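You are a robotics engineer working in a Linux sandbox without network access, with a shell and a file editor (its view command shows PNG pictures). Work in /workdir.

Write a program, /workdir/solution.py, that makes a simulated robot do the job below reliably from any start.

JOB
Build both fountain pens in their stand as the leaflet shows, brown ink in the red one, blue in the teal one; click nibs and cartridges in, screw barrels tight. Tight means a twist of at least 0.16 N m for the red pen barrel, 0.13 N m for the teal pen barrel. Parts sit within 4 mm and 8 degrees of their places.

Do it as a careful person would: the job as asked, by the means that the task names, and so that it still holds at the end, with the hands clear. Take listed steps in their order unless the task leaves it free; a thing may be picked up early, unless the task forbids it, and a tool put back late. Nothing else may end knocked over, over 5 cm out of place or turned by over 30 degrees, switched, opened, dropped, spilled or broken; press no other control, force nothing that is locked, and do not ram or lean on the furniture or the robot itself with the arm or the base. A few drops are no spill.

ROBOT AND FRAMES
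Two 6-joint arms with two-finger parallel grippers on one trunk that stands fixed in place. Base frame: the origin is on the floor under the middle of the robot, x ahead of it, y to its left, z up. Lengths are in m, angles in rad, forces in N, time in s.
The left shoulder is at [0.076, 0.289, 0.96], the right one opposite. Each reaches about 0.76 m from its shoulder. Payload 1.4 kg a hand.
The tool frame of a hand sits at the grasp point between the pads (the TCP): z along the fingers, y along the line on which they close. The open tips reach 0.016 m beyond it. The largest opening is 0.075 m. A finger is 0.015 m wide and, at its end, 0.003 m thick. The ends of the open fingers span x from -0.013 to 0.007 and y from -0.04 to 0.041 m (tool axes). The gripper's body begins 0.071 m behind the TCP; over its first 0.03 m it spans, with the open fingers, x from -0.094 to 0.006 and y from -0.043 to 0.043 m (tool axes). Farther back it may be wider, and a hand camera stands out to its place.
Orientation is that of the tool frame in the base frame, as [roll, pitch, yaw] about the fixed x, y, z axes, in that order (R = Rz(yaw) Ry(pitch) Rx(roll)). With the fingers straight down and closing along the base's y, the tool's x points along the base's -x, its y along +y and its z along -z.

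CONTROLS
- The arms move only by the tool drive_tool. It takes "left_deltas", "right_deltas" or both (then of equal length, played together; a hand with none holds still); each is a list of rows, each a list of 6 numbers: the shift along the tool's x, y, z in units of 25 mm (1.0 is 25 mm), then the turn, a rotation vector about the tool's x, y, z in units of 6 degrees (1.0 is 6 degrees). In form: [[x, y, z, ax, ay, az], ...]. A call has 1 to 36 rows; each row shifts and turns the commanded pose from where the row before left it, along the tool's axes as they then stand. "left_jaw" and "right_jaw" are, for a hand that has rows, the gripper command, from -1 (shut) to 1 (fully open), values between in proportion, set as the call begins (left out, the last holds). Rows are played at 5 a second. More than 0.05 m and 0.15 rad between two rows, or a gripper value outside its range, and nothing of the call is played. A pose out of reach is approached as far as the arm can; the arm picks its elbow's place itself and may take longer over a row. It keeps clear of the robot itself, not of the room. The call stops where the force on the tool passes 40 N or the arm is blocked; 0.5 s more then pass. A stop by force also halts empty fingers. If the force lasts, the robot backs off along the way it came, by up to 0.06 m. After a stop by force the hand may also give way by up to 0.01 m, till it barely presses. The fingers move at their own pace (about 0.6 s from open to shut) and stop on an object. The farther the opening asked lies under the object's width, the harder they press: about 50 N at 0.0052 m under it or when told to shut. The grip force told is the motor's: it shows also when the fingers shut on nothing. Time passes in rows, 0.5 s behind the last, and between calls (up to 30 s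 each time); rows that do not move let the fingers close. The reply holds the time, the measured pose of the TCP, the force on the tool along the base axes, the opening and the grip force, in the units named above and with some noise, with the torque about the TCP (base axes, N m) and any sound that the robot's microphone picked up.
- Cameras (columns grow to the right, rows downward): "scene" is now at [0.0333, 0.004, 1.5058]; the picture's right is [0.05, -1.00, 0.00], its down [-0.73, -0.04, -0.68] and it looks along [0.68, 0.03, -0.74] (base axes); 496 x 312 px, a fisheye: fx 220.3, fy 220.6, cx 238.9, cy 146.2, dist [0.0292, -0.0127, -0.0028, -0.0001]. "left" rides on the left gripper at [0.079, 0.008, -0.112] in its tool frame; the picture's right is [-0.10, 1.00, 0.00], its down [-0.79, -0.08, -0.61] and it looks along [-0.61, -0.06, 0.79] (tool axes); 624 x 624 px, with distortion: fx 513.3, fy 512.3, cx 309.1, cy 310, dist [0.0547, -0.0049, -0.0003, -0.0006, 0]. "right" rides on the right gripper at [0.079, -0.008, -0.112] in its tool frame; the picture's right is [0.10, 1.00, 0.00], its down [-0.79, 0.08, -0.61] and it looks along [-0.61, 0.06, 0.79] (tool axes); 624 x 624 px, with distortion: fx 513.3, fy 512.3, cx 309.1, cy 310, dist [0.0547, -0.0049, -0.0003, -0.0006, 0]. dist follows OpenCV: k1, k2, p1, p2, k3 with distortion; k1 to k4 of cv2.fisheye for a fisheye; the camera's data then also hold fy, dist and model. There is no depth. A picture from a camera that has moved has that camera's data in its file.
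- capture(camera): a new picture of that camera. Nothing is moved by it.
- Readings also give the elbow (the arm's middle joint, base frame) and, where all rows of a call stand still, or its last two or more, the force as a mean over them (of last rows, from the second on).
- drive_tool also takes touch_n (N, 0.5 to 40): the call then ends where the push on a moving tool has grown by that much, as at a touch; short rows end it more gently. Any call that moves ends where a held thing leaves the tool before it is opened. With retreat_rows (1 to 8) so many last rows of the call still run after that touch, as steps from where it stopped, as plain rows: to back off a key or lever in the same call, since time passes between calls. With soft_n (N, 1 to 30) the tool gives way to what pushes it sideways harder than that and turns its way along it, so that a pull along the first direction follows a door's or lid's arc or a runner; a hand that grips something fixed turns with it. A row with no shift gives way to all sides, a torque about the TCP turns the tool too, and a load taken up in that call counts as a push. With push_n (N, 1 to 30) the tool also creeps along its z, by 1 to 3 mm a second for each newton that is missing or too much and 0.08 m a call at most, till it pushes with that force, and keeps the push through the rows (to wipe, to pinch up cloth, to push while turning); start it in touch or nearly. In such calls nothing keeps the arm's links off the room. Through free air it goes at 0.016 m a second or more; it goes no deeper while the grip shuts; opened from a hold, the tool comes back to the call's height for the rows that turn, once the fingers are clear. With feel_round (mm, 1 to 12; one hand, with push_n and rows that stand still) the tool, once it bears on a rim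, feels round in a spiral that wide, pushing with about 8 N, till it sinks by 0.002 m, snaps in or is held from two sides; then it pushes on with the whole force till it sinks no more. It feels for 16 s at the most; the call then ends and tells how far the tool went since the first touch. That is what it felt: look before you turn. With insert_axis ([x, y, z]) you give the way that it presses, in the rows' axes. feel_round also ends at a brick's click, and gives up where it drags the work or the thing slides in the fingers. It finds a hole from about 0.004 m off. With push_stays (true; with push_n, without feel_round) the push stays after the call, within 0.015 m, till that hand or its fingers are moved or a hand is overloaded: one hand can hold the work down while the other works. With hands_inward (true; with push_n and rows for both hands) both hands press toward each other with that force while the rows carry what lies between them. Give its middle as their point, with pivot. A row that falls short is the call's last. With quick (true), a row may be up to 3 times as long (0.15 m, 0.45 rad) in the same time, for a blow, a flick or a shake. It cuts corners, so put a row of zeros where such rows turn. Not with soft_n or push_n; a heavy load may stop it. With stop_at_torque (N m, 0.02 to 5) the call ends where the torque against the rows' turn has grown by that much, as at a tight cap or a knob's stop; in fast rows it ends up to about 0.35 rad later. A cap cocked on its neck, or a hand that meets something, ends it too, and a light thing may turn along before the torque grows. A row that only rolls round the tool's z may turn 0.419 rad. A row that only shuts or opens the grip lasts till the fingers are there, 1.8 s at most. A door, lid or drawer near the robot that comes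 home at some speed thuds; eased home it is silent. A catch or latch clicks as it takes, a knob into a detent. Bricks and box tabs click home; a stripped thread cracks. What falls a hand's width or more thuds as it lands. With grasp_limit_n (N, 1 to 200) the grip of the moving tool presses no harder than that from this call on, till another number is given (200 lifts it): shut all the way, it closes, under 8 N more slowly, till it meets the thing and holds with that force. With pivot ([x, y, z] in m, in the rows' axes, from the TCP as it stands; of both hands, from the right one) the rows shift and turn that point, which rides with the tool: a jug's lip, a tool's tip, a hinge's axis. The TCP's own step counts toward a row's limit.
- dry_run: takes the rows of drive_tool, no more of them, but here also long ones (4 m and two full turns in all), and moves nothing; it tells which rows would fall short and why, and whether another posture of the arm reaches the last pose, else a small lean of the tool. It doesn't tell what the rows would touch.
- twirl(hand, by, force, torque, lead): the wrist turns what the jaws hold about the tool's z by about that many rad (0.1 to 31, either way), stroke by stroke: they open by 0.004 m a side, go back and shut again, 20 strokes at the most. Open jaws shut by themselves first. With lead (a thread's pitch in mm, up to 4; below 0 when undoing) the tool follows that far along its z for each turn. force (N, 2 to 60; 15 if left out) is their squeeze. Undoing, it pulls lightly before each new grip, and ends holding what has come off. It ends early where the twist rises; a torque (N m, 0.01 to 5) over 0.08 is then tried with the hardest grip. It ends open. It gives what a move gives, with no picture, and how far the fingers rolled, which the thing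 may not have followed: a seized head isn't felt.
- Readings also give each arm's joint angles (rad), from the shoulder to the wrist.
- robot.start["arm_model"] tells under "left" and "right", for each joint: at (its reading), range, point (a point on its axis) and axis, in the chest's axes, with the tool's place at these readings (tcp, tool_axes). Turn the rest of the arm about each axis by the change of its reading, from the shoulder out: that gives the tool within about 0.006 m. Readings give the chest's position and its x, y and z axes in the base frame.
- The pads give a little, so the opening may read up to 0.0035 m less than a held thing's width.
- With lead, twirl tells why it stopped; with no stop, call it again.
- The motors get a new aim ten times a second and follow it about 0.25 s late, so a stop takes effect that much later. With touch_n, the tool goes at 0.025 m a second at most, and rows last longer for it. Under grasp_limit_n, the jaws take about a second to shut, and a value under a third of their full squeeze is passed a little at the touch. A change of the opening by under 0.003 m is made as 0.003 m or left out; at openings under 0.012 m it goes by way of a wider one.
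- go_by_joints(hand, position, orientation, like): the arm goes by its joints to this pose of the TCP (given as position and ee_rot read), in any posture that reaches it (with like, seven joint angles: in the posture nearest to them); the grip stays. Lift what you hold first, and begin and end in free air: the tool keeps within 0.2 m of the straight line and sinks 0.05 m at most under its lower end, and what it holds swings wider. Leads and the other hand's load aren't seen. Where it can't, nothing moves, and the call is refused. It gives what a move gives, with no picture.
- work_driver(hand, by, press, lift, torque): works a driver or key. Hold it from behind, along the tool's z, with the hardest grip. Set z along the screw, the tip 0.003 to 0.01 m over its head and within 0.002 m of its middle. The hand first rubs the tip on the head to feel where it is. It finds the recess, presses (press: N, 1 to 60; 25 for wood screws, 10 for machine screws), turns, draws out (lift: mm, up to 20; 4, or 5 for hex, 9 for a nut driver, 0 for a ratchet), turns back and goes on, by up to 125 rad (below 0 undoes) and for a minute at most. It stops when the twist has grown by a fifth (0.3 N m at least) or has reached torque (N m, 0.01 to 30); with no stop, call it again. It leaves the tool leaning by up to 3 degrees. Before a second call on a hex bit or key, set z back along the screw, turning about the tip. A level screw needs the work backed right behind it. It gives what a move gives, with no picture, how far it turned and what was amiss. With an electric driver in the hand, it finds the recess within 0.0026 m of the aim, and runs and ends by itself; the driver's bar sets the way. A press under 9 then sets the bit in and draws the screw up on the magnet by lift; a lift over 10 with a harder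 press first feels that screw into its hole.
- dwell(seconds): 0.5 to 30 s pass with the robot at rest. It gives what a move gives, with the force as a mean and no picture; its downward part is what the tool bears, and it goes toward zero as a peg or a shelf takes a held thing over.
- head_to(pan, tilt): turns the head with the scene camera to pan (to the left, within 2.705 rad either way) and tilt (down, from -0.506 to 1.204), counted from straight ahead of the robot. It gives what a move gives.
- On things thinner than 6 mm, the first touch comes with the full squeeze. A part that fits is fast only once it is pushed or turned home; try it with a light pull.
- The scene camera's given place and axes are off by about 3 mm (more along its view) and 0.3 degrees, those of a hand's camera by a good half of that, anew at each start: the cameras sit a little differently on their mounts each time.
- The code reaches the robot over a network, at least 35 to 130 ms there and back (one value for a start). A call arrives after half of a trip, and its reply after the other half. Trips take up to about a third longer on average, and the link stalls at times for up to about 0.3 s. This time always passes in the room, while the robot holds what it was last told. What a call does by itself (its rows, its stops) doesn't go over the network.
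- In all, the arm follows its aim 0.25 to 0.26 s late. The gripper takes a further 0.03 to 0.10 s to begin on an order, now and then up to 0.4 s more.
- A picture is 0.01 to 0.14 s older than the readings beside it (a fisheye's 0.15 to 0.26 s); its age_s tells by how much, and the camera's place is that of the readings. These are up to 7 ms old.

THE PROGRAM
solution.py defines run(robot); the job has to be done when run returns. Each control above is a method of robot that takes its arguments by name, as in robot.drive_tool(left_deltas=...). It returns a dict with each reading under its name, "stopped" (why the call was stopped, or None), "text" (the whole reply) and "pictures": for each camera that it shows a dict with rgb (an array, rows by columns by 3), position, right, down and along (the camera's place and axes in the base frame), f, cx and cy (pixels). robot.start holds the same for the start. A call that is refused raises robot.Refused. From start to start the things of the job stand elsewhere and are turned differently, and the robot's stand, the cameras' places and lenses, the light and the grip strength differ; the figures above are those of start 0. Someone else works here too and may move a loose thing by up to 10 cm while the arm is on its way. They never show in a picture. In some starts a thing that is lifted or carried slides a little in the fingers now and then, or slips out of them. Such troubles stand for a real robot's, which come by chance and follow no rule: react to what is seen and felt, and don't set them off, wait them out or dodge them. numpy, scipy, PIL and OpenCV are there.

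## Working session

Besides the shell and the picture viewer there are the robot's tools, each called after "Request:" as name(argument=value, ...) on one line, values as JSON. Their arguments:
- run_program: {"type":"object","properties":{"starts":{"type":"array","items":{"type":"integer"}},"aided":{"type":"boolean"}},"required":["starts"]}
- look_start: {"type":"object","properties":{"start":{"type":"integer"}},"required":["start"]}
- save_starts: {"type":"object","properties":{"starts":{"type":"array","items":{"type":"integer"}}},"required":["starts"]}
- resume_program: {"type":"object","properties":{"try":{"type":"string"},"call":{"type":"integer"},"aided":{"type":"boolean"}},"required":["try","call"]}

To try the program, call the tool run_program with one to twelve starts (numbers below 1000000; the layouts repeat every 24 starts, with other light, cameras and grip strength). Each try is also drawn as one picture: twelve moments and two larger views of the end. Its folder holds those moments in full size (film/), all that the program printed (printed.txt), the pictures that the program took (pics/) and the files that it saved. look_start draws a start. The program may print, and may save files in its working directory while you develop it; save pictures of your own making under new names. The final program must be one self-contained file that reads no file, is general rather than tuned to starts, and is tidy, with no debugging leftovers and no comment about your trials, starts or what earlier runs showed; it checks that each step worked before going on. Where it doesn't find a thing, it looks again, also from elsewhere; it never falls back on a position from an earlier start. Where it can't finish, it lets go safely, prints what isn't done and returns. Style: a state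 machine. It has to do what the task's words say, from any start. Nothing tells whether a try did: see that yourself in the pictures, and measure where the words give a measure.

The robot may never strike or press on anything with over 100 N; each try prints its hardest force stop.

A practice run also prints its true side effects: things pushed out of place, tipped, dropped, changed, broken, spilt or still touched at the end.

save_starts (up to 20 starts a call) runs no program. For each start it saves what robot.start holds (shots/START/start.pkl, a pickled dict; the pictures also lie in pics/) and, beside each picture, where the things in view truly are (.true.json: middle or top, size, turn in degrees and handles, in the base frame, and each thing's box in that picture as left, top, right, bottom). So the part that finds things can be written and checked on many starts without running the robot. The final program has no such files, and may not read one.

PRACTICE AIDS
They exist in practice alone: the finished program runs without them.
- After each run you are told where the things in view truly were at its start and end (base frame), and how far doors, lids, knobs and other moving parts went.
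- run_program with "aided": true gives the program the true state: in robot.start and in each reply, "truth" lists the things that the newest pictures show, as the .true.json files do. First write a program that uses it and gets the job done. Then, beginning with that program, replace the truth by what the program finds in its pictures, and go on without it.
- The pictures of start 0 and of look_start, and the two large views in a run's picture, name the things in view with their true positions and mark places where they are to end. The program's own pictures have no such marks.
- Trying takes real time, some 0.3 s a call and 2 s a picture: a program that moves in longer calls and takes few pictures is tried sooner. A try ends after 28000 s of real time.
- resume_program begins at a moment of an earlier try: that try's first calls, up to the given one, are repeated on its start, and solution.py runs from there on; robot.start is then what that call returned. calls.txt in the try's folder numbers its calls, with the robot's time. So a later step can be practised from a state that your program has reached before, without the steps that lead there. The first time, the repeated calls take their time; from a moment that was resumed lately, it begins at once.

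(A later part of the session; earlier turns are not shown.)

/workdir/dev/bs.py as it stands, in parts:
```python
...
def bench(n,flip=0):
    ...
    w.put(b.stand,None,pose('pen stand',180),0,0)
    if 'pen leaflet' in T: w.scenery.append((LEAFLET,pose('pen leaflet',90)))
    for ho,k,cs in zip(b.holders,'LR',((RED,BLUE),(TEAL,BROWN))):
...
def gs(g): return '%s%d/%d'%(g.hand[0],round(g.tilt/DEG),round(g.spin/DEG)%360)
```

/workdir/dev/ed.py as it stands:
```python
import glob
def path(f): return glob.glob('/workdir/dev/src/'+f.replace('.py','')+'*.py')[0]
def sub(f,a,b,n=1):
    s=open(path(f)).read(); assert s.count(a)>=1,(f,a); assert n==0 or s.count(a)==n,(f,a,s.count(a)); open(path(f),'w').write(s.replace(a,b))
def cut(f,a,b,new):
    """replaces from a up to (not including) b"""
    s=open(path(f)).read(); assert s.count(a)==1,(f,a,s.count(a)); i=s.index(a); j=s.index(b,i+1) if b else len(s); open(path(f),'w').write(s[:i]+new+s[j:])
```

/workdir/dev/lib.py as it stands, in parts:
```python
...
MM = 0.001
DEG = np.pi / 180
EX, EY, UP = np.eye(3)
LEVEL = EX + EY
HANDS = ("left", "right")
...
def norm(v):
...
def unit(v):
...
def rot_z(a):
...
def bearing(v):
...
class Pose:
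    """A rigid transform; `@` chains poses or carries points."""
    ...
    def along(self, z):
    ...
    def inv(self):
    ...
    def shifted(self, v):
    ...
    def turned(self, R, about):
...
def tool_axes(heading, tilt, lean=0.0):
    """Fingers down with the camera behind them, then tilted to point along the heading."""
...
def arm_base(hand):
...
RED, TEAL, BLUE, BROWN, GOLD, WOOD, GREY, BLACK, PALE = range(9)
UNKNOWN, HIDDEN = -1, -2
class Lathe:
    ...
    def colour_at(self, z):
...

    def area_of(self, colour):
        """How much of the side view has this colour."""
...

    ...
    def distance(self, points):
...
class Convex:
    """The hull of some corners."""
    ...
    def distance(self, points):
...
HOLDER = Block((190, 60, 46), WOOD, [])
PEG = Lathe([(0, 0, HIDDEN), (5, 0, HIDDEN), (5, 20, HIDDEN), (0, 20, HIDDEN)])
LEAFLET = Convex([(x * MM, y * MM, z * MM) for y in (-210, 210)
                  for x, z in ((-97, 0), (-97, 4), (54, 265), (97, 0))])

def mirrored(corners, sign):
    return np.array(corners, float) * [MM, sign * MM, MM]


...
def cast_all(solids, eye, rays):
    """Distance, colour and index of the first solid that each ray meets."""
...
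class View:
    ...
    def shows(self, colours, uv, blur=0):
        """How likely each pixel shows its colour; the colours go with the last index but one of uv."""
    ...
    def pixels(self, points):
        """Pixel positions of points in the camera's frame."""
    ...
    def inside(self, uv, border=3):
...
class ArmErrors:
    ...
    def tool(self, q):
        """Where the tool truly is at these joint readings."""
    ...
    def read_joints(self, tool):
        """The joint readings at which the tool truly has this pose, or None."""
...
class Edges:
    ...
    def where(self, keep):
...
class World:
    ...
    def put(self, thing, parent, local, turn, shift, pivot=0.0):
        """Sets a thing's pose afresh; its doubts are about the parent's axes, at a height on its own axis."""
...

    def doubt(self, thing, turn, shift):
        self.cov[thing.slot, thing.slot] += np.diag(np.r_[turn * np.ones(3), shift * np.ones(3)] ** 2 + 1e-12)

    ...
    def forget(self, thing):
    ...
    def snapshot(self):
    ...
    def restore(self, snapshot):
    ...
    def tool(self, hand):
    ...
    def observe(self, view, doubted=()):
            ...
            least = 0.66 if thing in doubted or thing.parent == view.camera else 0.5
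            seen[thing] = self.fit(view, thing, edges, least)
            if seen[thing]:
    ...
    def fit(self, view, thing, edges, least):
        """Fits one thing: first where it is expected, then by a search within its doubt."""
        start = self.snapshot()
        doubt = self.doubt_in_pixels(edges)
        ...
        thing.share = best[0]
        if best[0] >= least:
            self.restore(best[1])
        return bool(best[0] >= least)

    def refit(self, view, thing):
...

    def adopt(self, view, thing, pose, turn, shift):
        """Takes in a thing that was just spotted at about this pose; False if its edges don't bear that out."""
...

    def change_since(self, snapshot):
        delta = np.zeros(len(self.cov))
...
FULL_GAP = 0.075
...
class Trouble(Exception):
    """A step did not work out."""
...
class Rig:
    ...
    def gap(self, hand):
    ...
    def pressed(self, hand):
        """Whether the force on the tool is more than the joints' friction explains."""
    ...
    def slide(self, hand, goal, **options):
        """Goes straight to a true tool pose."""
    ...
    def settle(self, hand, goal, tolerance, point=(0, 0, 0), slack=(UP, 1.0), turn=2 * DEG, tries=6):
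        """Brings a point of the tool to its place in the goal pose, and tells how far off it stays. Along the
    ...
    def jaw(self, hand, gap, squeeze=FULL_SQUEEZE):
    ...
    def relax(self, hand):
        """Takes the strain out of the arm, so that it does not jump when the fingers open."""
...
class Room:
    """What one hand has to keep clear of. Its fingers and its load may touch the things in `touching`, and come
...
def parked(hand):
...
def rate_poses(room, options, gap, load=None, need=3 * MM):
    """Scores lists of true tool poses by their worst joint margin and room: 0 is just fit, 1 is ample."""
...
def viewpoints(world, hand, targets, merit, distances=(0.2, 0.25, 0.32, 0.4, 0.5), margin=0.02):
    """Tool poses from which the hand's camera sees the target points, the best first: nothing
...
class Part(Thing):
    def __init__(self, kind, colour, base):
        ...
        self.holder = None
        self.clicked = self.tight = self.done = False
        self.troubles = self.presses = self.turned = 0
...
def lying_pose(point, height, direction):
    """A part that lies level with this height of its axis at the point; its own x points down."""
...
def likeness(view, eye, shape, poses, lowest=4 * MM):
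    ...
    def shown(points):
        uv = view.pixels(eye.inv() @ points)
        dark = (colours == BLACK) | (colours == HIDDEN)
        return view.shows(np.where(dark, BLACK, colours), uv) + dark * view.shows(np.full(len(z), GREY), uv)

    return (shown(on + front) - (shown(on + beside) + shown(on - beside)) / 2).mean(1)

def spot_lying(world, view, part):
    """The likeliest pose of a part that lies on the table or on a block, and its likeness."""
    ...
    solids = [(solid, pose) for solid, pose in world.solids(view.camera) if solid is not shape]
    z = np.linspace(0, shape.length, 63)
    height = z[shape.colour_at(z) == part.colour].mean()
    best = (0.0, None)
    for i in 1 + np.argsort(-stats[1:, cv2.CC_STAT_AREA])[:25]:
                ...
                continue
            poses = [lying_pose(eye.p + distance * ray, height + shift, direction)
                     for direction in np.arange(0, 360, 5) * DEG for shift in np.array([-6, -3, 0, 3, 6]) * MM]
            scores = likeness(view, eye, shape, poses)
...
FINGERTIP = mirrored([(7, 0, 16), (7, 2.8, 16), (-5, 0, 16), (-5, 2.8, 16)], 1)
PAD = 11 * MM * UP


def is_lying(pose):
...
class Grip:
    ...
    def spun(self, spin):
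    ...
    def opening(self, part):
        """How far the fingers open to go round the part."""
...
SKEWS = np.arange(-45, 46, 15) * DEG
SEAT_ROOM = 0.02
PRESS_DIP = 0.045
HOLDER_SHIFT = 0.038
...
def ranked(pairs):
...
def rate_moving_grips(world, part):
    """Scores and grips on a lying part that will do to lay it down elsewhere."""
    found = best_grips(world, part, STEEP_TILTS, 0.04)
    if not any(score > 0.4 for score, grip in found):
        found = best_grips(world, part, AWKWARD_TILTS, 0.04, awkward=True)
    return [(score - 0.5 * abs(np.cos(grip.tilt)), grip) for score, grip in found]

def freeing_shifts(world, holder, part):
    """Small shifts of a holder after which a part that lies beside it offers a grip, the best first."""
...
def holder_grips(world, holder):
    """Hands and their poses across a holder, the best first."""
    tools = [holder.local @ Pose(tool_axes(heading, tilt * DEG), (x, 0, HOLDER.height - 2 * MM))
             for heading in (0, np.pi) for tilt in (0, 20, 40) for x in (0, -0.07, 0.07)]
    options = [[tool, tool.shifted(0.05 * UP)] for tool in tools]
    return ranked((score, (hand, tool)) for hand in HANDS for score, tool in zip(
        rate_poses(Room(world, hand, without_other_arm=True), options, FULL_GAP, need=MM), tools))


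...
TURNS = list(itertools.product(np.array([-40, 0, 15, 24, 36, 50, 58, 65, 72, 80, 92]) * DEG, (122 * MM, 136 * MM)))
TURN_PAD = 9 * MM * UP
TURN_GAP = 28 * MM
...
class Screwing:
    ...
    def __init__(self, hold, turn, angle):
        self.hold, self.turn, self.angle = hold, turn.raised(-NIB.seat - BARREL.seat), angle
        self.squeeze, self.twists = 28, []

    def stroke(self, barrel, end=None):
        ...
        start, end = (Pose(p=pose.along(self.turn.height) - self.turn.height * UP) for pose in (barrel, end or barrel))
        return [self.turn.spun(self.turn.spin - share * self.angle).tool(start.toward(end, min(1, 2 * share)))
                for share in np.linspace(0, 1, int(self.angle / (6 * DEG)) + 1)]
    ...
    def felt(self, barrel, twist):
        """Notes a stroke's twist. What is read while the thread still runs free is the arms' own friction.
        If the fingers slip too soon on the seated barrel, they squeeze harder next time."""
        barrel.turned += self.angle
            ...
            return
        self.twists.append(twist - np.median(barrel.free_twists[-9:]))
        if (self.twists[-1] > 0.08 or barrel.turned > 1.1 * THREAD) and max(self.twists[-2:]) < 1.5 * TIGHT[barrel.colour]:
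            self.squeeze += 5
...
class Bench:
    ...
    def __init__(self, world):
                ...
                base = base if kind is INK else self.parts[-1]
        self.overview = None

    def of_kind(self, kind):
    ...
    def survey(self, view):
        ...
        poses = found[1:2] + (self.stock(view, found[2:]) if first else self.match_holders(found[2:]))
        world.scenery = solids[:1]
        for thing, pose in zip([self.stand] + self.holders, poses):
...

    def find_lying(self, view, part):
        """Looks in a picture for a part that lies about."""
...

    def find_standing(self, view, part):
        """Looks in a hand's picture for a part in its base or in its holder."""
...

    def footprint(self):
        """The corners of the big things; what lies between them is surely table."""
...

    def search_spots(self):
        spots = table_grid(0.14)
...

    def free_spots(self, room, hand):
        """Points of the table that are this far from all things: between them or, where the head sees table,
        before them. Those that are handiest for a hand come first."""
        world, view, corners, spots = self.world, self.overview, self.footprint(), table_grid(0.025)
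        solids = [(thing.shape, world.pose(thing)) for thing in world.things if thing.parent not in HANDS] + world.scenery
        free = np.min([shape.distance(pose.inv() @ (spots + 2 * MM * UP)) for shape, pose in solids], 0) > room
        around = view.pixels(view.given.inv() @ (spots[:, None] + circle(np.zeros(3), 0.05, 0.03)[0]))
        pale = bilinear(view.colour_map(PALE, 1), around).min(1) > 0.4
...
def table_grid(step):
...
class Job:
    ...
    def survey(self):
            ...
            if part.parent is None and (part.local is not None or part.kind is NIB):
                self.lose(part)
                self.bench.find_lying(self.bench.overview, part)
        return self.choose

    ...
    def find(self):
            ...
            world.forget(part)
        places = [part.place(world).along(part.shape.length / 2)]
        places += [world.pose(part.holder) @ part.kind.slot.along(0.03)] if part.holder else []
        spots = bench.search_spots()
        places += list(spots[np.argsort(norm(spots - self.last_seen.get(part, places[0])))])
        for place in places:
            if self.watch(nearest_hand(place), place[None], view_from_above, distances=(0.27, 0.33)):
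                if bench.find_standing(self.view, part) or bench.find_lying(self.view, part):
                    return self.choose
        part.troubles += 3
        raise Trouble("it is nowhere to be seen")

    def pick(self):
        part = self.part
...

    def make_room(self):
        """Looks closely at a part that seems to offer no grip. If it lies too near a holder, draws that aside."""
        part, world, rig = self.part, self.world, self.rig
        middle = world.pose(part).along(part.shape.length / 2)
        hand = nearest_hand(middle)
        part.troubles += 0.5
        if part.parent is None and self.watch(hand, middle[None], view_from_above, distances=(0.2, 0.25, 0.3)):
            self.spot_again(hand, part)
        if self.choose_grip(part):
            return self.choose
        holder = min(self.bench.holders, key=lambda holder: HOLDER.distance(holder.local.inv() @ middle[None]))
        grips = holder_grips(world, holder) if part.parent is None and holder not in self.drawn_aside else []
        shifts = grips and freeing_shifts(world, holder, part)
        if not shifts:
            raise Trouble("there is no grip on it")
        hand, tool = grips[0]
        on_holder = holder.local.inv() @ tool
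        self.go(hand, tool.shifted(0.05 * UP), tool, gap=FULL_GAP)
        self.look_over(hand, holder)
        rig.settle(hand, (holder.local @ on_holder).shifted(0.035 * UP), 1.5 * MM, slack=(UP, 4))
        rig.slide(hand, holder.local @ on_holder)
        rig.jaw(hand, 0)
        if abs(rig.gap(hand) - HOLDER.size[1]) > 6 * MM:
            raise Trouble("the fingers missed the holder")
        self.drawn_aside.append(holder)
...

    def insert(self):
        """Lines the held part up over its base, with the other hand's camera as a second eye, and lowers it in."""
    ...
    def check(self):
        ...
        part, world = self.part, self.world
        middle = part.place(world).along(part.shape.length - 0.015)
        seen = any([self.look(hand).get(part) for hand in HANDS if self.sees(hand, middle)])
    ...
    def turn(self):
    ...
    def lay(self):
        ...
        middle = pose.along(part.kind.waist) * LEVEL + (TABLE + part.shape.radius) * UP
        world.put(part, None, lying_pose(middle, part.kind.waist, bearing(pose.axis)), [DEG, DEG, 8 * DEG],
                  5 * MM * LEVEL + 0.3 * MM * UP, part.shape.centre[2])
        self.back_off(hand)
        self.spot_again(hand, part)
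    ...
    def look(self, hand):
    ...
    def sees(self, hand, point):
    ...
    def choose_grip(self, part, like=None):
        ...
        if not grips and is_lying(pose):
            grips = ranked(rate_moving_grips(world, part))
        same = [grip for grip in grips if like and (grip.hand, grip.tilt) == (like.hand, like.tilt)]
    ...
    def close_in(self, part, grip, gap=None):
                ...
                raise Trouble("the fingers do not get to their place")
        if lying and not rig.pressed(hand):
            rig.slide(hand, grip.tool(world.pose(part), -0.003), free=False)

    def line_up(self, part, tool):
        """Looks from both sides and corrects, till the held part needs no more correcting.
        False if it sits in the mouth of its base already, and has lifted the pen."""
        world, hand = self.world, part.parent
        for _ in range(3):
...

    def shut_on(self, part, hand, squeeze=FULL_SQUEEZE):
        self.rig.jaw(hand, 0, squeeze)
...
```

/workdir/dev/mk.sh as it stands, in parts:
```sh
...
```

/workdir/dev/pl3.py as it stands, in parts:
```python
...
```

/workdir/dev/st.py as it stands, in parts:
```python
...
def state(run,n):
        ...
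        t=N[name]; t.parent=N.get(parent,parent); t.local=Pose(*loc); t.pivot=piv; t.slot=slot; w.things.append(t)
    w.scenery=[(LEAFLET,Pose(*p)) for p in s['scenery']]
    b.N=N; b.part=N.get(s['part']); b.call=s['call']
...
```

```bash
cd /workdir/dev; cat > e1.py <<'E'
from ed import *
cut('b2','LEAFLET = Convex','def mirrored','''# The leaflet leans on a narrower support; LEAFLET is the outline of both.
LEAFLET, *LEAFLET_PIECES = (Convex([(x * MM, y * MM, z * MM) for y in (-half, half)
                                    for x, z in ((-97, 0), (-97, 4), (54, 265), (61, 261), (back, 0))])
                            for half, back in ((210, 97), (210, -88), (160, 97)))


''')
sub('i_','world.scenery = solids[:1]','world.scenery = [(piece, found[0]) for piece in LEAFLET_PIECES]')
sub('g_','''        dark = (colours == BLACK) | (colours == HIDDEN)
        return view.shows(np.where(dark, BLACK, colours), uv) + dark * view.shows(np.full(len(z), GREY), uv)
''','''        dark = (colours == BLACK) | (colours == HIDDEN)
        return (view.shows(np.where(dark, BLACK, colours), uv) + view.shows(np.where(dark, GREY, -1), uv)
                + view.shows(np.where(colours == HIDDEN, GOLD, -1), uv))
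''')
sub('g_','''    z = np.linspace(0, shape.length, 63)
    height = z[shape.colour_at(z) == part.colour].mean()
''','''    height = shape.middle_of(part.colour)
''')
sub('b1','''    def area_of(self''','''    def middle_of(self, colour):
        z = np.linspace(0, self.length, 63)
        return z[self.colour_at(z) == colour].mean()

    def area_of(self''')
sub('g_','''            poses = [lying_pose(eye.p + distance * ray, height + shift, direction)
''','''            points = [eye.p + distance * ray]
            if ray[2] > -0.6 and not view.fisheye:
                points.append(points[0] + 0.4 * shape.radius * (ray / ray[2] - UP))
            poses = [lying_pose(point, height + shift, direction) for point in points
''')
sub('d_','''        """Fits one thing: first where it is expected, then by a search within its doubt."""''','''        """Fits one thing: first where it is expected, then by a search within its doubt.
        Gives the share of its edges that show, or 0 if that is under `least`."""''')
sub('d_','''        if best[0] >= least:
            self.restore(best[1])
        return bool(best[0] >= least)
''','''        if best[0] < least:
            return 0.0
        self.restore(best[1])
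        return best[0]
''')
sub('d_','seen[thing] = self.fit(view, thing, edges, least)','seen[thing] = bool(self.fit(view, thing, edges, least))')
cut('d_','    def adopt','    def change_since','''    def adopt(self, view, thing, guesses):
        """Takes in a lying thing at the guess (a pose and how far off it may be) that its edges bear out best,
        an earlier one if there is little in it. False if they bear out none."""
        start, best = self.snapshot(), (0.0, None)
        for pose, doubt in guesses:
            self.put_lying(thing, pose, doubt)
            share = self.refit(view, thing)
            if share > best[0] + 0.06:
                best = (share, self.snapshot())
            self.restore(start)
        if best[1]:
            self.restore(best[1])
        else:
            self.forget(thing)
        return bool(best[1])

''')
sub('d_','''    def doubt(self, thing''','''    def put_lying(self, thing, pose, doubt):
        self.put(thing, None, pose, [DEG, DEG, 6 * DEG + 7 * doubt], doubt * LEVEL + 0.3 * MM * UP, thing.shape.centre[2])

    def doubt(self, thing''')
cut('i_','    def find_lying','    def find_standing','''    def find_lying(self, view, part, expected=None):
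        """Looks in a picture for a part that lies about, be it where it is expected or anywhere else."""
        score, pose = spot_lying(self.world, view, part)
        if view.fisheye:
            if score > 0.2:
                self.world.put_lying(part, pose, 5 * MM)
            return score > 0.2
        guesses = [(expected, 5 * MM)] if expected else []
        if score > 0.2:
            guesses += [(pose.turned(rot_z(turn), pose.along(part.shape.middle_of(part.colour))), 10 * MM) for turn in (0, np.pi)]
        return self.world.adopt(view, part, guesses)

''')
cut('i_','    def search_spots','    def free_spots','''    def distance_to_things(self, points):
        world = self.world
        solids = [(thing.shape, world.pose(thing)) for thing in world.things if thing.parent not in HANDS] + world.scenery
        return np.min([shape.distance(pose.inv() @ points) for shape, pose in solids], 0)

    def in_sight(self, view, points):
        """Which of the points lie well within a picture, with nothing before them."""
        eye = self.world.eye(view)
        depth = cast_all(self.world.solids(view.camera), eye.p, unit(points - eye.p))[0]
        seen_from = eye.inv() @ points
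        return view.inside(view.pixels(seen_from), 0.08 * view.size) & (depth > norm(seen_from)) & (seen_from[:, 2] > 0.6 * norm(seen_from))

    def search_spots(self, near):
        """Where a part may lie within reach. What the head cannot see comes first, then what is near a point."""
        spots = table_grid(0.02) + 7 * MM * UP
        reach = np.min([norm(spots - arm_base(hand)) for hand in HANDS], 0)
        spots = spots[(Convex(self.footprint()).distance(spots) < 0.1) & (self.distance_to_things(spots) > 0.01) & (reach < 0.72)]
        return spots[np.argsort(norm(spots - near) + 0.25 * self.in_sight(self.overview, spots))]

''')
sub('i_','''        world, view, corners, spots = self.world, self.overview, self.footprint(), table_grid(0.025)
        solids = [(thing.shape, world.pose(thing)) for thing in world.things if thing.parent not in HANDS] + world.scenery
        free = np.min([shape.distance(pose.inv() @ (spots + 2 * MM * UP)) for shape, pose in solids], 0) > room
''','''        view, corners, spots = self.overview, self.footprint(), table_grid(0.025)
        free = self.distance_to_things(spots + 2 * MM * UP) > room
''')
cut('j_','''        places = [part.place(world).along(part.shape.length / 2)]''','''        part.troubles += 3''','''        places = [part.place(world).along(part.shape.length / 2)]
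        places += [world.pose(part.holder) @ part.kind.slot.along(0.03)] if part.holder else []
        spots = bench.search_spots(self.last_seen.get(part, places[0]))
        while places or len(spots):
            place = places.pop(0) if places else spots[0]
            if self.watch(nearest_hand(place), place[None], view_from_above, distances=(0.27, 0.33, 0.4)):
                if bench.find_standing(self.view, part) or bench.find_lying(self.view, part):
                    return self.choose
                sight = spots - world.eye(self.view).p
                spots = spots[~(bench.in_sight(self.view, spots) & (norm(sight) < 0.46) & (unit(sight)[:, 2] < -0.5))]
            spots = spots[norm(spots - place) > 0.035]
''')
sub('j_','''        self.lose(part)
        self.look(hand)
        if not self.bench.find_lying(self.view, part):''','''        expected = part.local
        self.lose(part)
        self.look(hand)
        if not self.bench.find_lying(self.view, part, expected):''')
sub('j_','''        world.put(part, None, lying_pose(middle, part.kind.waist, bearing(pose.axis)), [DEG, DEG, 8 * DEG],
                  5 * MM * LEVEL + 0.3 * MM * UP, part.shape.centre[2])
''','''        world.put_lying(part, lying_pose(middle, part.kind.waist, bearing(pose.axis)), 5 * MM)
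''')
sub('j_','''        if lying and not rig.pressed(hand):
            rig.slide(hand, grip.tool(world.pose(part), -0.003), free=False)
''','''        if lying and not rig.pressed(hand):
            rig.slide(hand, grip.tool(world.pose(part), -0.003), free=False)
        if lying and (grip.skew or abs(np.sin(grip.spin)) > 0.2):
            # Leaning fingers get deeper once they are nearly shut.
            rig.jaw(hand, 2 * part.shape.radius + 3 * MM)
            rig.slide(hand, grip.tool(world.pose(part), -0.003).shifted(-3 * MM * UP), free=False, rest=2)
''')
sub('h_','return [(score - 0.5 * abs(np.cos(grip.tilt)), grip) for score, grip in found]','''return [(score - 0.3 * abs(np.cos(grip.tilt)) - 0.5 * np.cos(grip.tilt + SIGHT_TO_PADS) ** 2, grip) for score, grip in found]''')
sub('h_','''    """Scores and grips on a lying part that will do to lay it down elsewhere."""''','''    """Scores and grips on a lying part that will do to lay it down elsewhere.
    Steep fingers are best, and a camera that does not see the part end on."""''')
sub('h_','''PAD = 11 * MM * UP
''','''PAD = 11 * MM * UP
SIGHT_TO_PADS = 33 * DEG
''',1) if 0 else None
sub('h_','''SEAT_ROOM = 0.02
''','''SIGHT_TO_PADS = 33 * DEG
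SEAT_ROOM = 0.02
''')
cut('j_','''        middle = part.place(world).along(part.shape.length - 0.015)''','''            self.lose(part)
            raise Trouble("it is not in its place")''','''        wanted, height = ([part, part.base], 0) if part.tight else ([part], part.shape.length - 0.015)
        middle = part.place(world).along(height)
        looks = [self.look(hand) for hand in HANDS if self.sees(hand, middle)]
        for hand in sorted(HANDS, key=lambda hand: norm(middle - arm_base(hand))):
            if not any(all(map(seen.get, wanted)) for seen in looks):
                self.watch(hand, middle + np.outer([-0.015, 0.015], UP), side_view, wanted) and looks.append(self.seen)
        if not any(seen.get(part) for seen in looks):
'''.replace('''            if not any(all(map(seen.get, wanted)) for seen in looks):
                self.watch(hand, middle + np.outer([-0.015, 0.015], UP), side_view, wanted) and looks.append(self.seen)
''','''            shown = any(all(map(seen.get, wanted)) for seen in looks)
            if not shown and self.watch(hand, middle + np.outer([-0.015, 0.015], UP), side_view, wanted):
                looks.append(self.seen)
'''))
# shorter last strokes
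sub('h_','''        self.squeeze, self.twists = 28, []
''','''        self.squeeze, self.twists, self.last_spin = 32, [], turn.spin - angle
''')
sub('h_','self.turn.spun(self.turn.spin - share * self.angle)','self.turn.spun(self.last_spin + (1 - share) * self.angle)')
sub('h_','''        If the fingers slip too soon on the seated barrel, they squeeze harder next time."""''','''        The last strokes are short; if the fingers slip too soon on the seated barrel, they squeeze harder."""''')
sub('h_','''        self.twists.append(twist - np.median(barrel.free_twists[-9:]))
''','''        self.angle = min(self.angle, 50 * DEG)
        self.twists.append(twist - np.median(barrel.free_twists[-9:]))
''')
sub('h_','TURN_PAD = 9 * MM * UP','TURN_PAD = 7 * MM * UP')
E
python3 e1.py; ./mk.sh; sed -i "s/w.scenery.append((LEAFLET,pose('pen leaflet',90)))/w.scenery=[(x,pose('pen leaflet',90)) for x in LEAFLET_PIECES]/" bs.py; sed -i "s/w.scenery=\[(LEAFLET,Pose(\*p)) for p in s\['scenery'\]\]/w.scenery=[(x,Pose(*s['scenery'][0])) for x in LEAFLET_PIECES]/" st.py
cat > t26.py <<'E'
from st import *
import sys
for a in sys.argv[1:]:
  r,ns=a.split(':')
  for n in map(int,ns.split(',')):
    w,b,v,seen=relook(r,n); p=b.part; S=state(r,n-1)[1].N[p.name]
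    for ex in (None,relook(r,n-1)[1].N[p.name].local) :
        if ex is None and 0: continue
        w,b,v,seen=relook(r,n); p=b.part; ok=b.find_lying(v,p,ex); t=truth(r,n,p.name)
        print(r,n,'exp' if ex else '   ',ok,ok and ((w.pose(p).along(.031)-t[0])[:2]*1e3).round(),ok and round((bearing(w.pose(p).axis)/DEG-t[1])%360))
E
python3 t26.py 034_start16:38,39,46 034_start23:23,24,27,36,42 & python3 pl3.py 17 11 22 15 0 23; wait
```

```text
17 | l69/330@51,r80/100@64,20(7) | l69/300@51,r72/100@64,50(20)
034_start16 38     True [9. 1.] 90
034_start16 38 exp True [ 6. -1.] 90
034_start16 39     True [ 9. -0.] 90
034_start16 39     True [ 9. -0.] 90
034_start16 46     True [ 7. -2.] 89
034_start16 46 exp True [ 7. -2.] 89
034_start23 23     True [-3.  3.] 89
034_start23 23 exp True [-3.  3.] 89
034_start23 24     True [-1.  6.] 96
034_start23 24     True [-1.  6.] 96
034_start23 27     False False False
034_start23 27     False False False
034_start23 36     True [-3.  7.] 83
034_start23 36     True [-3.  7.] 83
034_start23 42     True [-1.  7.] 271
034_start23 42 exp True [-1.  7.] 271
no holder L
11 | l69/270@51,r65/80@64,60(20) | l69/270@51,r58/80@64,60(20)
22 | l-36/100@57,r80/100@64,90(20) | r-36/290@57,l80/10@64,70(20)
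15 | l-36/90@57,r80/70@64,70(20) | r-36/270@57,l80/0@64,50(20)
 0 | l-28/90@57,r80/90@50,70(20) | r-36/270@57,l80/0@64,40(20)
23 | l-55/70@57,r50/100@64,100(20) | l-55/70@57,r50/100@64,100(20)
```

```bash
cd /workdir/dev; cat > t27.py <<'E'
from st import *
import time
r='034_start13'; w,b,v=state(r,45); V={'right':v,'left':state(r,59)[2]}; p=b.N['red nib section']; w.random=np.random.default_rng(0)
spots=b.search_spots(p.place(w).p); print(len(spots),(~b.in_sight(b.overview,spots)).sum()); col=np.array([[.633,-.224,.752]]); k=0; t=time.time()
while len(spots):
    place=spots[0]; h=nearest_hand(place); vp=viewpoints(w,h,place[None],view_from_above,distances=(.27,.33,.4)); n=len(spots)
    if vp:
        w.arms[h].q=w.arms[h].read_joints(vp[0]); w.arms[h].gap=.075; e=w.eye(V[h]); sight=spots-e.p
        spots=spots[~(b.in_sight(V[h],spots)&(norm(sight)<.46)&(unit(sight)[:,2]<-.5))]; k+=1
        print(k,(place[:2]*1e3).round(),h[0],(e.p*1e3).round(),n-len(spots),'NIB' if b.in_sight(V[h],col)[0] else '',end=' | '); w.arms[h].q=parked(h)
    spots=spots[norm(spots-place)>.035]
print(time.time()-t)
E
python3 t27.py; cat > t28.py <<'E'
from mc import *
w,b,p=setup(13,0,(.635,-.209),-97*DEG); P=w.pose(p)
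for s,g in sorted(rate_moving_grips(w,p),key=lambda x:-x[0])[:4]: print('%.2f'%s,gs(g),g.height,g.skew/DEG,g.opening(p))
h=b.holders[1]; print(freeing_shifts(w,h,p)[:1], holder_grips(w,h)[0][1].p)
w,b,p=setup(16,0,(.64,-.116),-13*DEG); P=w.pose(p)
for s,g in sorted(rate_moving_grips(w,p),key=lambda x:-x[0])[:4]: print('%.2f'%s,gs(g),g.height,g.skew/DEG,g.opening(p))
E
python3 t28.py
```

```text
494 55
1 [580. -90.] r [ 450. -234.  940.] 60  | 2 [ 540. -250.] r [ 480. -374.  983.] 57 NIB | 3 [ 640. -170.] r [ 451. -130.  940.] 5  | 4 [660.  30.] l [437.  99. 883.] 23  | 5 [ 640. -210.] r [ 530. -420.  883.] 7 NIB | 6 [620. 130.] l [451.  43. 938.] 22  | 7 [ 700. -190.] r [ 332. -305.  864.] 0  | 8 [640. 170.] l [512. 311. 938.] 29  | 9 [540. 230.] l [ 567.  294. 1008.] 55  | 10 [460. -10.] r [ 432.   56. 1011.] 46  | 11 [ 700. -230.] r [ 540. -404.  883.] 3 NIB | 12 [400. -90.] r [ 457. -133. 1011.] 44  | 13 [ 740. -210.] r [ 562. -402.  826.] 0 NIB | 14 [ 500. -130.] r [ 490.  -59. 1011.] 3  | 15 [540. -30.] r [367.  58. 940.] 1  | 16 [ 740. -250.] r [ 540. -377.  883.] 1 NIB | 17 [720. 170.] l [599. 397. 827.] 1 NIB | 18 [420.  50.] l [ 475.   92. 1008.] 27  | 19 [ 320. -130.] r [ 292.  -64. 1011.] 17  | 20 [320.  90.] l [ 375.  132. 1008.] 1  | 21 [420. 150.] l [ 475.  192. 1008.] 19  | 22 [ 440. -310.] r [ 430. -239. 1011.] 24  | 23 [340. 190.] l [ 395.  232. 1008.] 1  | 24 [ 360. -350.] r [ 350. -279. 1011.] 1  | 25 [360. 270.] l [ 369.  339. 1008.] 9  | 26 [560. 290.] l [ 587.  354. 1008.] 15  | 27 [420. 330.] l [ 429.  399. 1008.] 5  | 28 [720. 270.] l [497. 339. 883.] 3  | 2.7321276664733887
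-1.85 r90/24 0.0558 45.0 0.04643281837978701
-1.86 r95/24 0.0558 45.0 0.04613863241804904
-1.97 r100/24 0.0558 45.0 0.04580261259203825
[array([-0.005,  0.038,  0.   ])] [ 0.454 -0.225  0.784]
-2.37 r140/24 0.046 45.0 0.038476639987830116
```

```bash
cd /workdir/dev; cat > e1.py <<'E'
from ed import *
cut('j_','    def make_room(self)','    def insert(self)','''    def make_room(self):
        """Looks closely at a part that offers no good grip. A holder that is in the way is drawn aside;
        failing that, a poor grip has to do, even one that brushes the light leaflet."""
        part, world = self.part, self.world
        middle = world.pose(part).along(part.shape.length / 2)
        hand = nearest_hand(middle)
        part.troubles += 0.5
        if part.parent is None and self.watch(hand, middle[None], view_from_above, distances=(0.2, 0.25, 0.32)):
            self.spot_again(hand, part)
        if self.choose_grip(part):
            return self.choose
        holder = min(self.bench.holders, key=lambda holder: HOLDER.distance(holder.local.inv() @ middle[None]))
        if part.parent is None and holder not in self.drawn_aside:
            grips, shifts = holder_grips(world, holder), freeing_shifts(world, holder, part)
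            if grips and shifts:
                self.draw_aside(holder, *grips[0], shifts[0])
                return self.choose
        part.cramped = True
        self.bench.let_leaflet_give(middle)
        if not self.choose_grip(part):
            raise Trouble("there is no grip on it")
        return self.choose

''')
sub('j_','''    def shut_on(self''','''    def draw_aside(self, holder, hand, grip, shift):
        world, rig = self.world, self.rig
        self.go(hand, (holder.local @ grip).shifted(0.05 * UP), holder.local @ grip, gap=FULL_GAP)
        self.look_over(hand, holder)
        rig.settle(hand, (holder.local @ grip).shifted(0.035 * UP), 1.5 * MM, slack=(UP, 4))
        rig.slide(hand, holder.local @ grip)
        rig.jaw(hand, 0)
        if abs(rig.gap(hand) - HOLDER.size[1]) > 6 * MM:
            raise Trouble("the fingers missed the holder")
        self.drawn_aside.append(holder)
        before = world.tool(hand)
        rig.slide(hand, before.shifted(shift), free=False)
        rig.relax(hand)
        holder.local = holder.local.shifted((world.tool(hand).p - before.p) * LEVEL)
        world.doubt(holder, 2 * DEG * UP, 3 * MM * LEVEL)
        rig.jaw(hand, FULL_GAP)
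        self.back_off(hand, upward=True)
        self.look_over(hand, holder)

    def shut_on(self''')
sub('j_','grips = ranked(rate_moving_grips(world, part))','grips = ranked(rate_moving_grips(world, part))')
sub('h_','''    return [(score - 0.3 * abs(np.cos(grip.tilt)) - 0.5 * np.cos(grip.tilt + SIGHT_TO_PADS) ** 2, grip) for score, grip in found]
''','''    found = [(score - 0.3 * abs(np.cos(grip.tilt)) - 0.5 * np.cos(grip.tilt + SIGHT_TO_PADS) ** 2, grip) for score, grip in found]
    return [(score, grip) for score, grip in found if score > POOR_GRIP or part.cramped]
''')
sub('h_','''SEAT_ROOM = 0.02
''','''POOR_GRIP = -1.2
SEAT_ROOM = 0.02
''')
sub('h_','''    """Hands and their poses across a holder, the best first."""
    tools = [holder.local @ Pose(tool_axes(heading, tilt * DEG), (x, 0, HOLDER.height - 2 * MM))
             for heading in (0, np.pi) for tilt in (0, 20, 40) for x in (0, -0.07, 0.07)]
    options = [[tool, tool.shifted(0.05 * UP)] for tool in tools]
    return ranked((score, (hand, tool)) for hand in HANDS for score, tool in zip(
        rate_poses(Room(world, hand, without_other_arm=True), options, FULL_GAP, need=MM), tools))
''','''    """Hands, and their poses on a holder that take it across its width; the best first."""
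    grips = [Pose(tool_axes(heading, tilt * DEG), (x, 0, HOLDER.height - 2 * MM))
             for heading in (0, np.pi) for tilt in (0, 20, 40) for x in (0, -0.07, 0.07)]
    options = [[holder.local @ grip, holder.local @ grip.shifted(0.05 * UP)] for grip in grips]
    return ranked((score, (hand, grip)) for hand in HANDS for score, grip in zip(
        rate_poses(Room(world, hand, without_other_arm=True), options, FULL_GAP, need=MM), grips))
''')
sub('f2','self.clicked = self.tight = self.done = False','self.cramped = self.clicked = self.tight = self.done = False')
sub('i_','''        self.overview = None
''','''        self.overview = self.leaflet = None
''')
sub('i_','''        world.scenery = [(piece, found[0]) for piece in LEAFLET_PIECES]
''','''        self.leaflet = found[0]
        world.scenery = [(piece, self.leaflet) for piece in LEAFLET_PIECES]
''')
sub('i_','''    def footprint(self''','''    def let_leaflet_give(self, point):
        """Counts on the leaflet yielding a little to a hand that works at this point."""
        ways = 15 * MM * np.array([EX, EY, -EY])
        way = ways[LEAFLET.distance(self.leaflet.inv() @ point - ways).argmax()]
        self.world.scenery = [(piece, self.leaflet @ Pose(p=way)) for piece in LEAFLET_PIECES]

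    def footprint(self''')
E
python3 e1.py; ./mk.sh; cat > t28.py <<'E'
from mc import *
def show(w,p):
    print([('%.2f'%s,gs(g),round(g.height/MM),round(g.skew/DEG)) for s,g in sorted(rate_moving_grips(w,p),key=lambda x:-x[0])[:3]])
w,b,p=setup(13,0,(.635,-.209),-97*DEG); show(w,p)
h=b.holders[1]; s=freeing_shifts(w,h,p)[0]; print(s); h.local=h.local.shifted(s*.85); show(w,p)
for c in ((16,0,(.64,-.116),-13*DEG),(16,0,(.7,-.152),116*DEG),(13,0,(.718,-.249),-10*DEG)):
    w,b,p=setup(*c); b.leaflet=w.scenery[0][1]; p.cramped=True; show(w,p); b.let_leaflet_give(w.pose(p).along(.031)); show(w,p)
E
python3 t28.py; cat y31.py
```

```text
[]
[-0.005  0.038  0.   ]
[('0.33', 'r70/16', 46, 0), ('0.20', 'r80/16', 46, 0), ('-0.31', 'r60/8', 46, 0)]
[('-2.37', 'r140/24', 46, 45)]
[('-0.40', 'r125/24', 46, 30), ('-0.64', 'r130/24', 56, 30), ('-0.72', 'r120/24', 56, 15)]
[('-1.82', 'r140/336', 46, -30), ('-2.48', 'r-55/156', 31, 45)]
[('-0.96', 'r135/336', 46, -30), ('-1.11', 'r-55/156', 31, 30), ('-1.14', 'r-60/156', 31, 30)]
[('-1.56', 'r140/24', 46, 15), ('-1.70', 'r135/16', 46, 15)]
[('-0.99', 'r140/8', 46, 30), ('-1.35', 'r135/16', 46, 15)]
DONE=['red cap','teal cap','red nib section','teal nib section']
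STOP=lambda s,name: s.part is not None and s.part.kind is BARREL
```

```bash
cd /workdir/dev; ls; wc -l src/*.py; cat bj.sh mk.sh; cat xj.py | head -120
```

```text
bj.sh
bs.py
build.sh
bx.sh
cl.py
col.py
col2.py
d16.py
data.py
dbg.py
e1.py
e2.py
e3.py
e30.py
e31.py
e32.py
e4.py
ed.py
fr.py
hz.py
id0.py
id1.py
id_020_start0.pkl
id_020_start14.pkl
id_020_start2.pkl
id_020_start21.pkl
ink.py
j.py
j2.py
k0.py
keep.pkl
kin.py
lab.py
lag.py
lay.py
lead.py
leaf.pkl
lib.py
log.py
m.png
m0.png
m1.png
mc.pkl
mc.py
mc0.txt
mc1.txt
mk.sh
mont.py
moves.pkl
mv.py
old
om.py
pair.npy
pl.py
pl0.txt
pl1.txt
pl2.py
pl3.py
rp.py
sim.py
src
src_021
src_022
src_028
src_030
src_033
src_034
st.py
sv0.py
sv1.py
t.py
t1.py
t10.py
t11.py
t12.py
t13.py
t14.py
t15.py
t16.py
t17.py
t18.py
t19.py
t2.py
t20.py
t21.py
t22.py
t23.py
t24.py
t25.py
t26.py
t27.py
t28.py
t3.py
t4.py
t5.py
t6.py
t7.py
t8.py
t9.py
tab.pkl
tip0.py
tip1.py
top.py
tr.sh
tw.py
tw2.py
tw3.py
two.py
two2.py
two3.pkl
two3.py
vis0.py
x0.py
x1.py
x2.py
x3.py
x4.py
x5.py
x6.py
x7.py
xj.py
y1.py
y2.py
y20.py
y30.py
y31.py
z.py
zz.py
   190 src/a_geom.py
   189 src/b1_shapes.py
    73 src/b2_parts.py
   136 src/c_vision.py
   460 src/d_world.py
   288 src/e_rig.py
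   194 src/f1_plan.py
    56 src/f2_kinds.py
   147 src/g_find.py
   337 src/h_grips.py
   147 src/i_bench.py
   648 src/j_job.py
  2865 total
#!/bin/bash
cd /workdir/dev; ./mk.sh; cat lib.py xj.py "$@" log.py > ../solution.py; python3 -m py_compile ../solution.py; rm -rf ../__pycache__
#!/bin/bash
cd /workdir/dev; cat src/*.py > lib.py
import pickle,time,traceback
np.set_printoptions(precision=2,suppress=True,linewidth=170)
import builtins
TRACE=[]
def print(*a):
    TRACE.append(' '.join(map(str,a)))
    with open('trace.txt','a') as f: f.write(TRACE[-1]+'\n')
DONE=[]; LOOSE=[]; STOP=None
class Dev(Job):
    def __init__(s,robot):
        s.robot=robot; s.n=0; s.dump=[]; s.states={}; s.truth={}; s.shim=True; s.t0=time.process_time()
        Job.__init__(s,robot)
        for name in('survey','choose','find','pick','make_room','insert','check','press','hold','reach','let_go','lay','set_down','recover','finish'):
            def wrap_(f,name=name):
                def g():
                    if name!='choose': print('== %s %s  call %d t %.0f cpu %.0f'%(name,s.part.name if s.part else '',s.calls(),s.rig.reply['t'],time.process_time()-s.t0))
                    if STOP and STOP(s,name): raise KeyboardInterrupt
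                    r=f()
                    if name=='survey' and s.shim: s.apply_shim()
                    return r
                return g
            setattr(s,name,wrap_(getattr(s,name)))
    def calls(s): return len([1 for l in s.robot.L if l[0] not in('note','start')])
    def apply_shim(s):
        s.shim=False
        for p in s.bench.parts:
            if p.name in DONE: s.bench.put_in_base(p,0,.1*MM); p.done=p.clicked=p.tight=True
            if p.name in LOOSE: s.bench.put_in_base(p,p.kind.loose,3*MM)
        for t in s.world.things: print('   ',t.name,s.world.pose(t).p*1000,'%.0f'%(bearing(s.world.pose(t).R[:,2 if t.parent is None and isinstance(t,Part) else 0])/DEG))
    def pack(s):
        w=s.world; b=s.bench; names={id(t):t.name for t in w.things}
        for i,h in enumerate(b.holders):
            names[id(h)]='holder%d'%i
            for c in w.children(h):
                if c.name=='peg': names[id(c)]='peg%d'%i
        P=lambda p:(p.R,p.p)
        return dict(cov=w.cov.copy(),arms={h:(a.values.copy(),a.q,a.lash,a.gap,P(a.mount),a.mount_known) for h,a in w.arms.items()},
            things=[(names[id(t)],t.parent if t.parent is None or isinstance(t.parent,str) else names.get(id(t.parent),t.parent.name),P(t.local),t.pivot,t.slot) for t in w.things],
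            slots={p.name:p.slot for p in b.parts},scenery=[P(p) for _,p in w.scenery],part=s.part and s.part.name,call=s.calls(),
            parts={p.name:(p.done,p.clicked,p.troubles,p.holder and b.holders.index(p.holder)) for p in b.parts})
    def tr(s):
        for l in s.robot.L[-6:]:
            for t in l[2].get('truth',[]): s.truth[t['name']]=t
    def tell(s,*names):
        s.tr(); return ' '.join('%s'%(t and (t['centre'],t['yaw'],t['tilt']),) for n in names for t in[s.truth.get(n)])
    def look(s,h):
        w=s.world; T0=w.tool(h); s.states[s.n+1]=s.pack(); seen=Job.look(s,h); s.states[s.n+1]['pic']=s.robot.pics(); T1=w.tool(h); s.n+=1; v=s.view
        print('  look',s.n,h[0],'d',((T1.p-T0.p)/MM).round(1),' '.join('%s:%d'%(''.join(x[:3] for x in k.name.split()[:2]),100*k.share) for k in seen))
        im=np.clip(v.image[:,:,::-1],0,255).astype(np.uint8).copy(); e=w.edges(v,w.things)
        if len(e):
            sh,f=v.find_edges(e,2.0)
            for u,d,k in zip(e.uv,sh,f): cv2.circle(im,tuple(np.round(u*8).astype(int)),6,(0,255,0) if k and abs(d)<1.3 else (255,0,255),-1,cv2.LINE_AA,3)
        im=im[::-1,::-1].copy(); cv2.putText(im,'%d %s'%(s.n,h),(5,25),0,0.8,(0,255,255),2); cv2.imwrite('o%03d.jpg'%s.n,im)
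        s.dump.append((s.n,h,s.calls(),w.eye(v).R,w.eye(v).p,[(k.name,w.pose(k).R,w.pose(k).p,getattr(k,'share',0) if seen.get(k) else 0) for k in w.things],{a:(w.tool(a).R,w.tool(a).p,s.rig.gap(a)) for a in HANDS}))
        return seen
def main(robot):
    job=JOB(robot)
    try: job.run()
    except KeyboardInterrupt: print('stopped')
    except Exception: print(traceback.format_exc())
    finally: builtins.print(job.troubles,'troubles;',TRACE[-1][-300:]); pickle.dump(job.dump,open('dump.pkl','wb')); pickle.dump(job.states,open('states.pkl','wb'))
JOB=Dev
```

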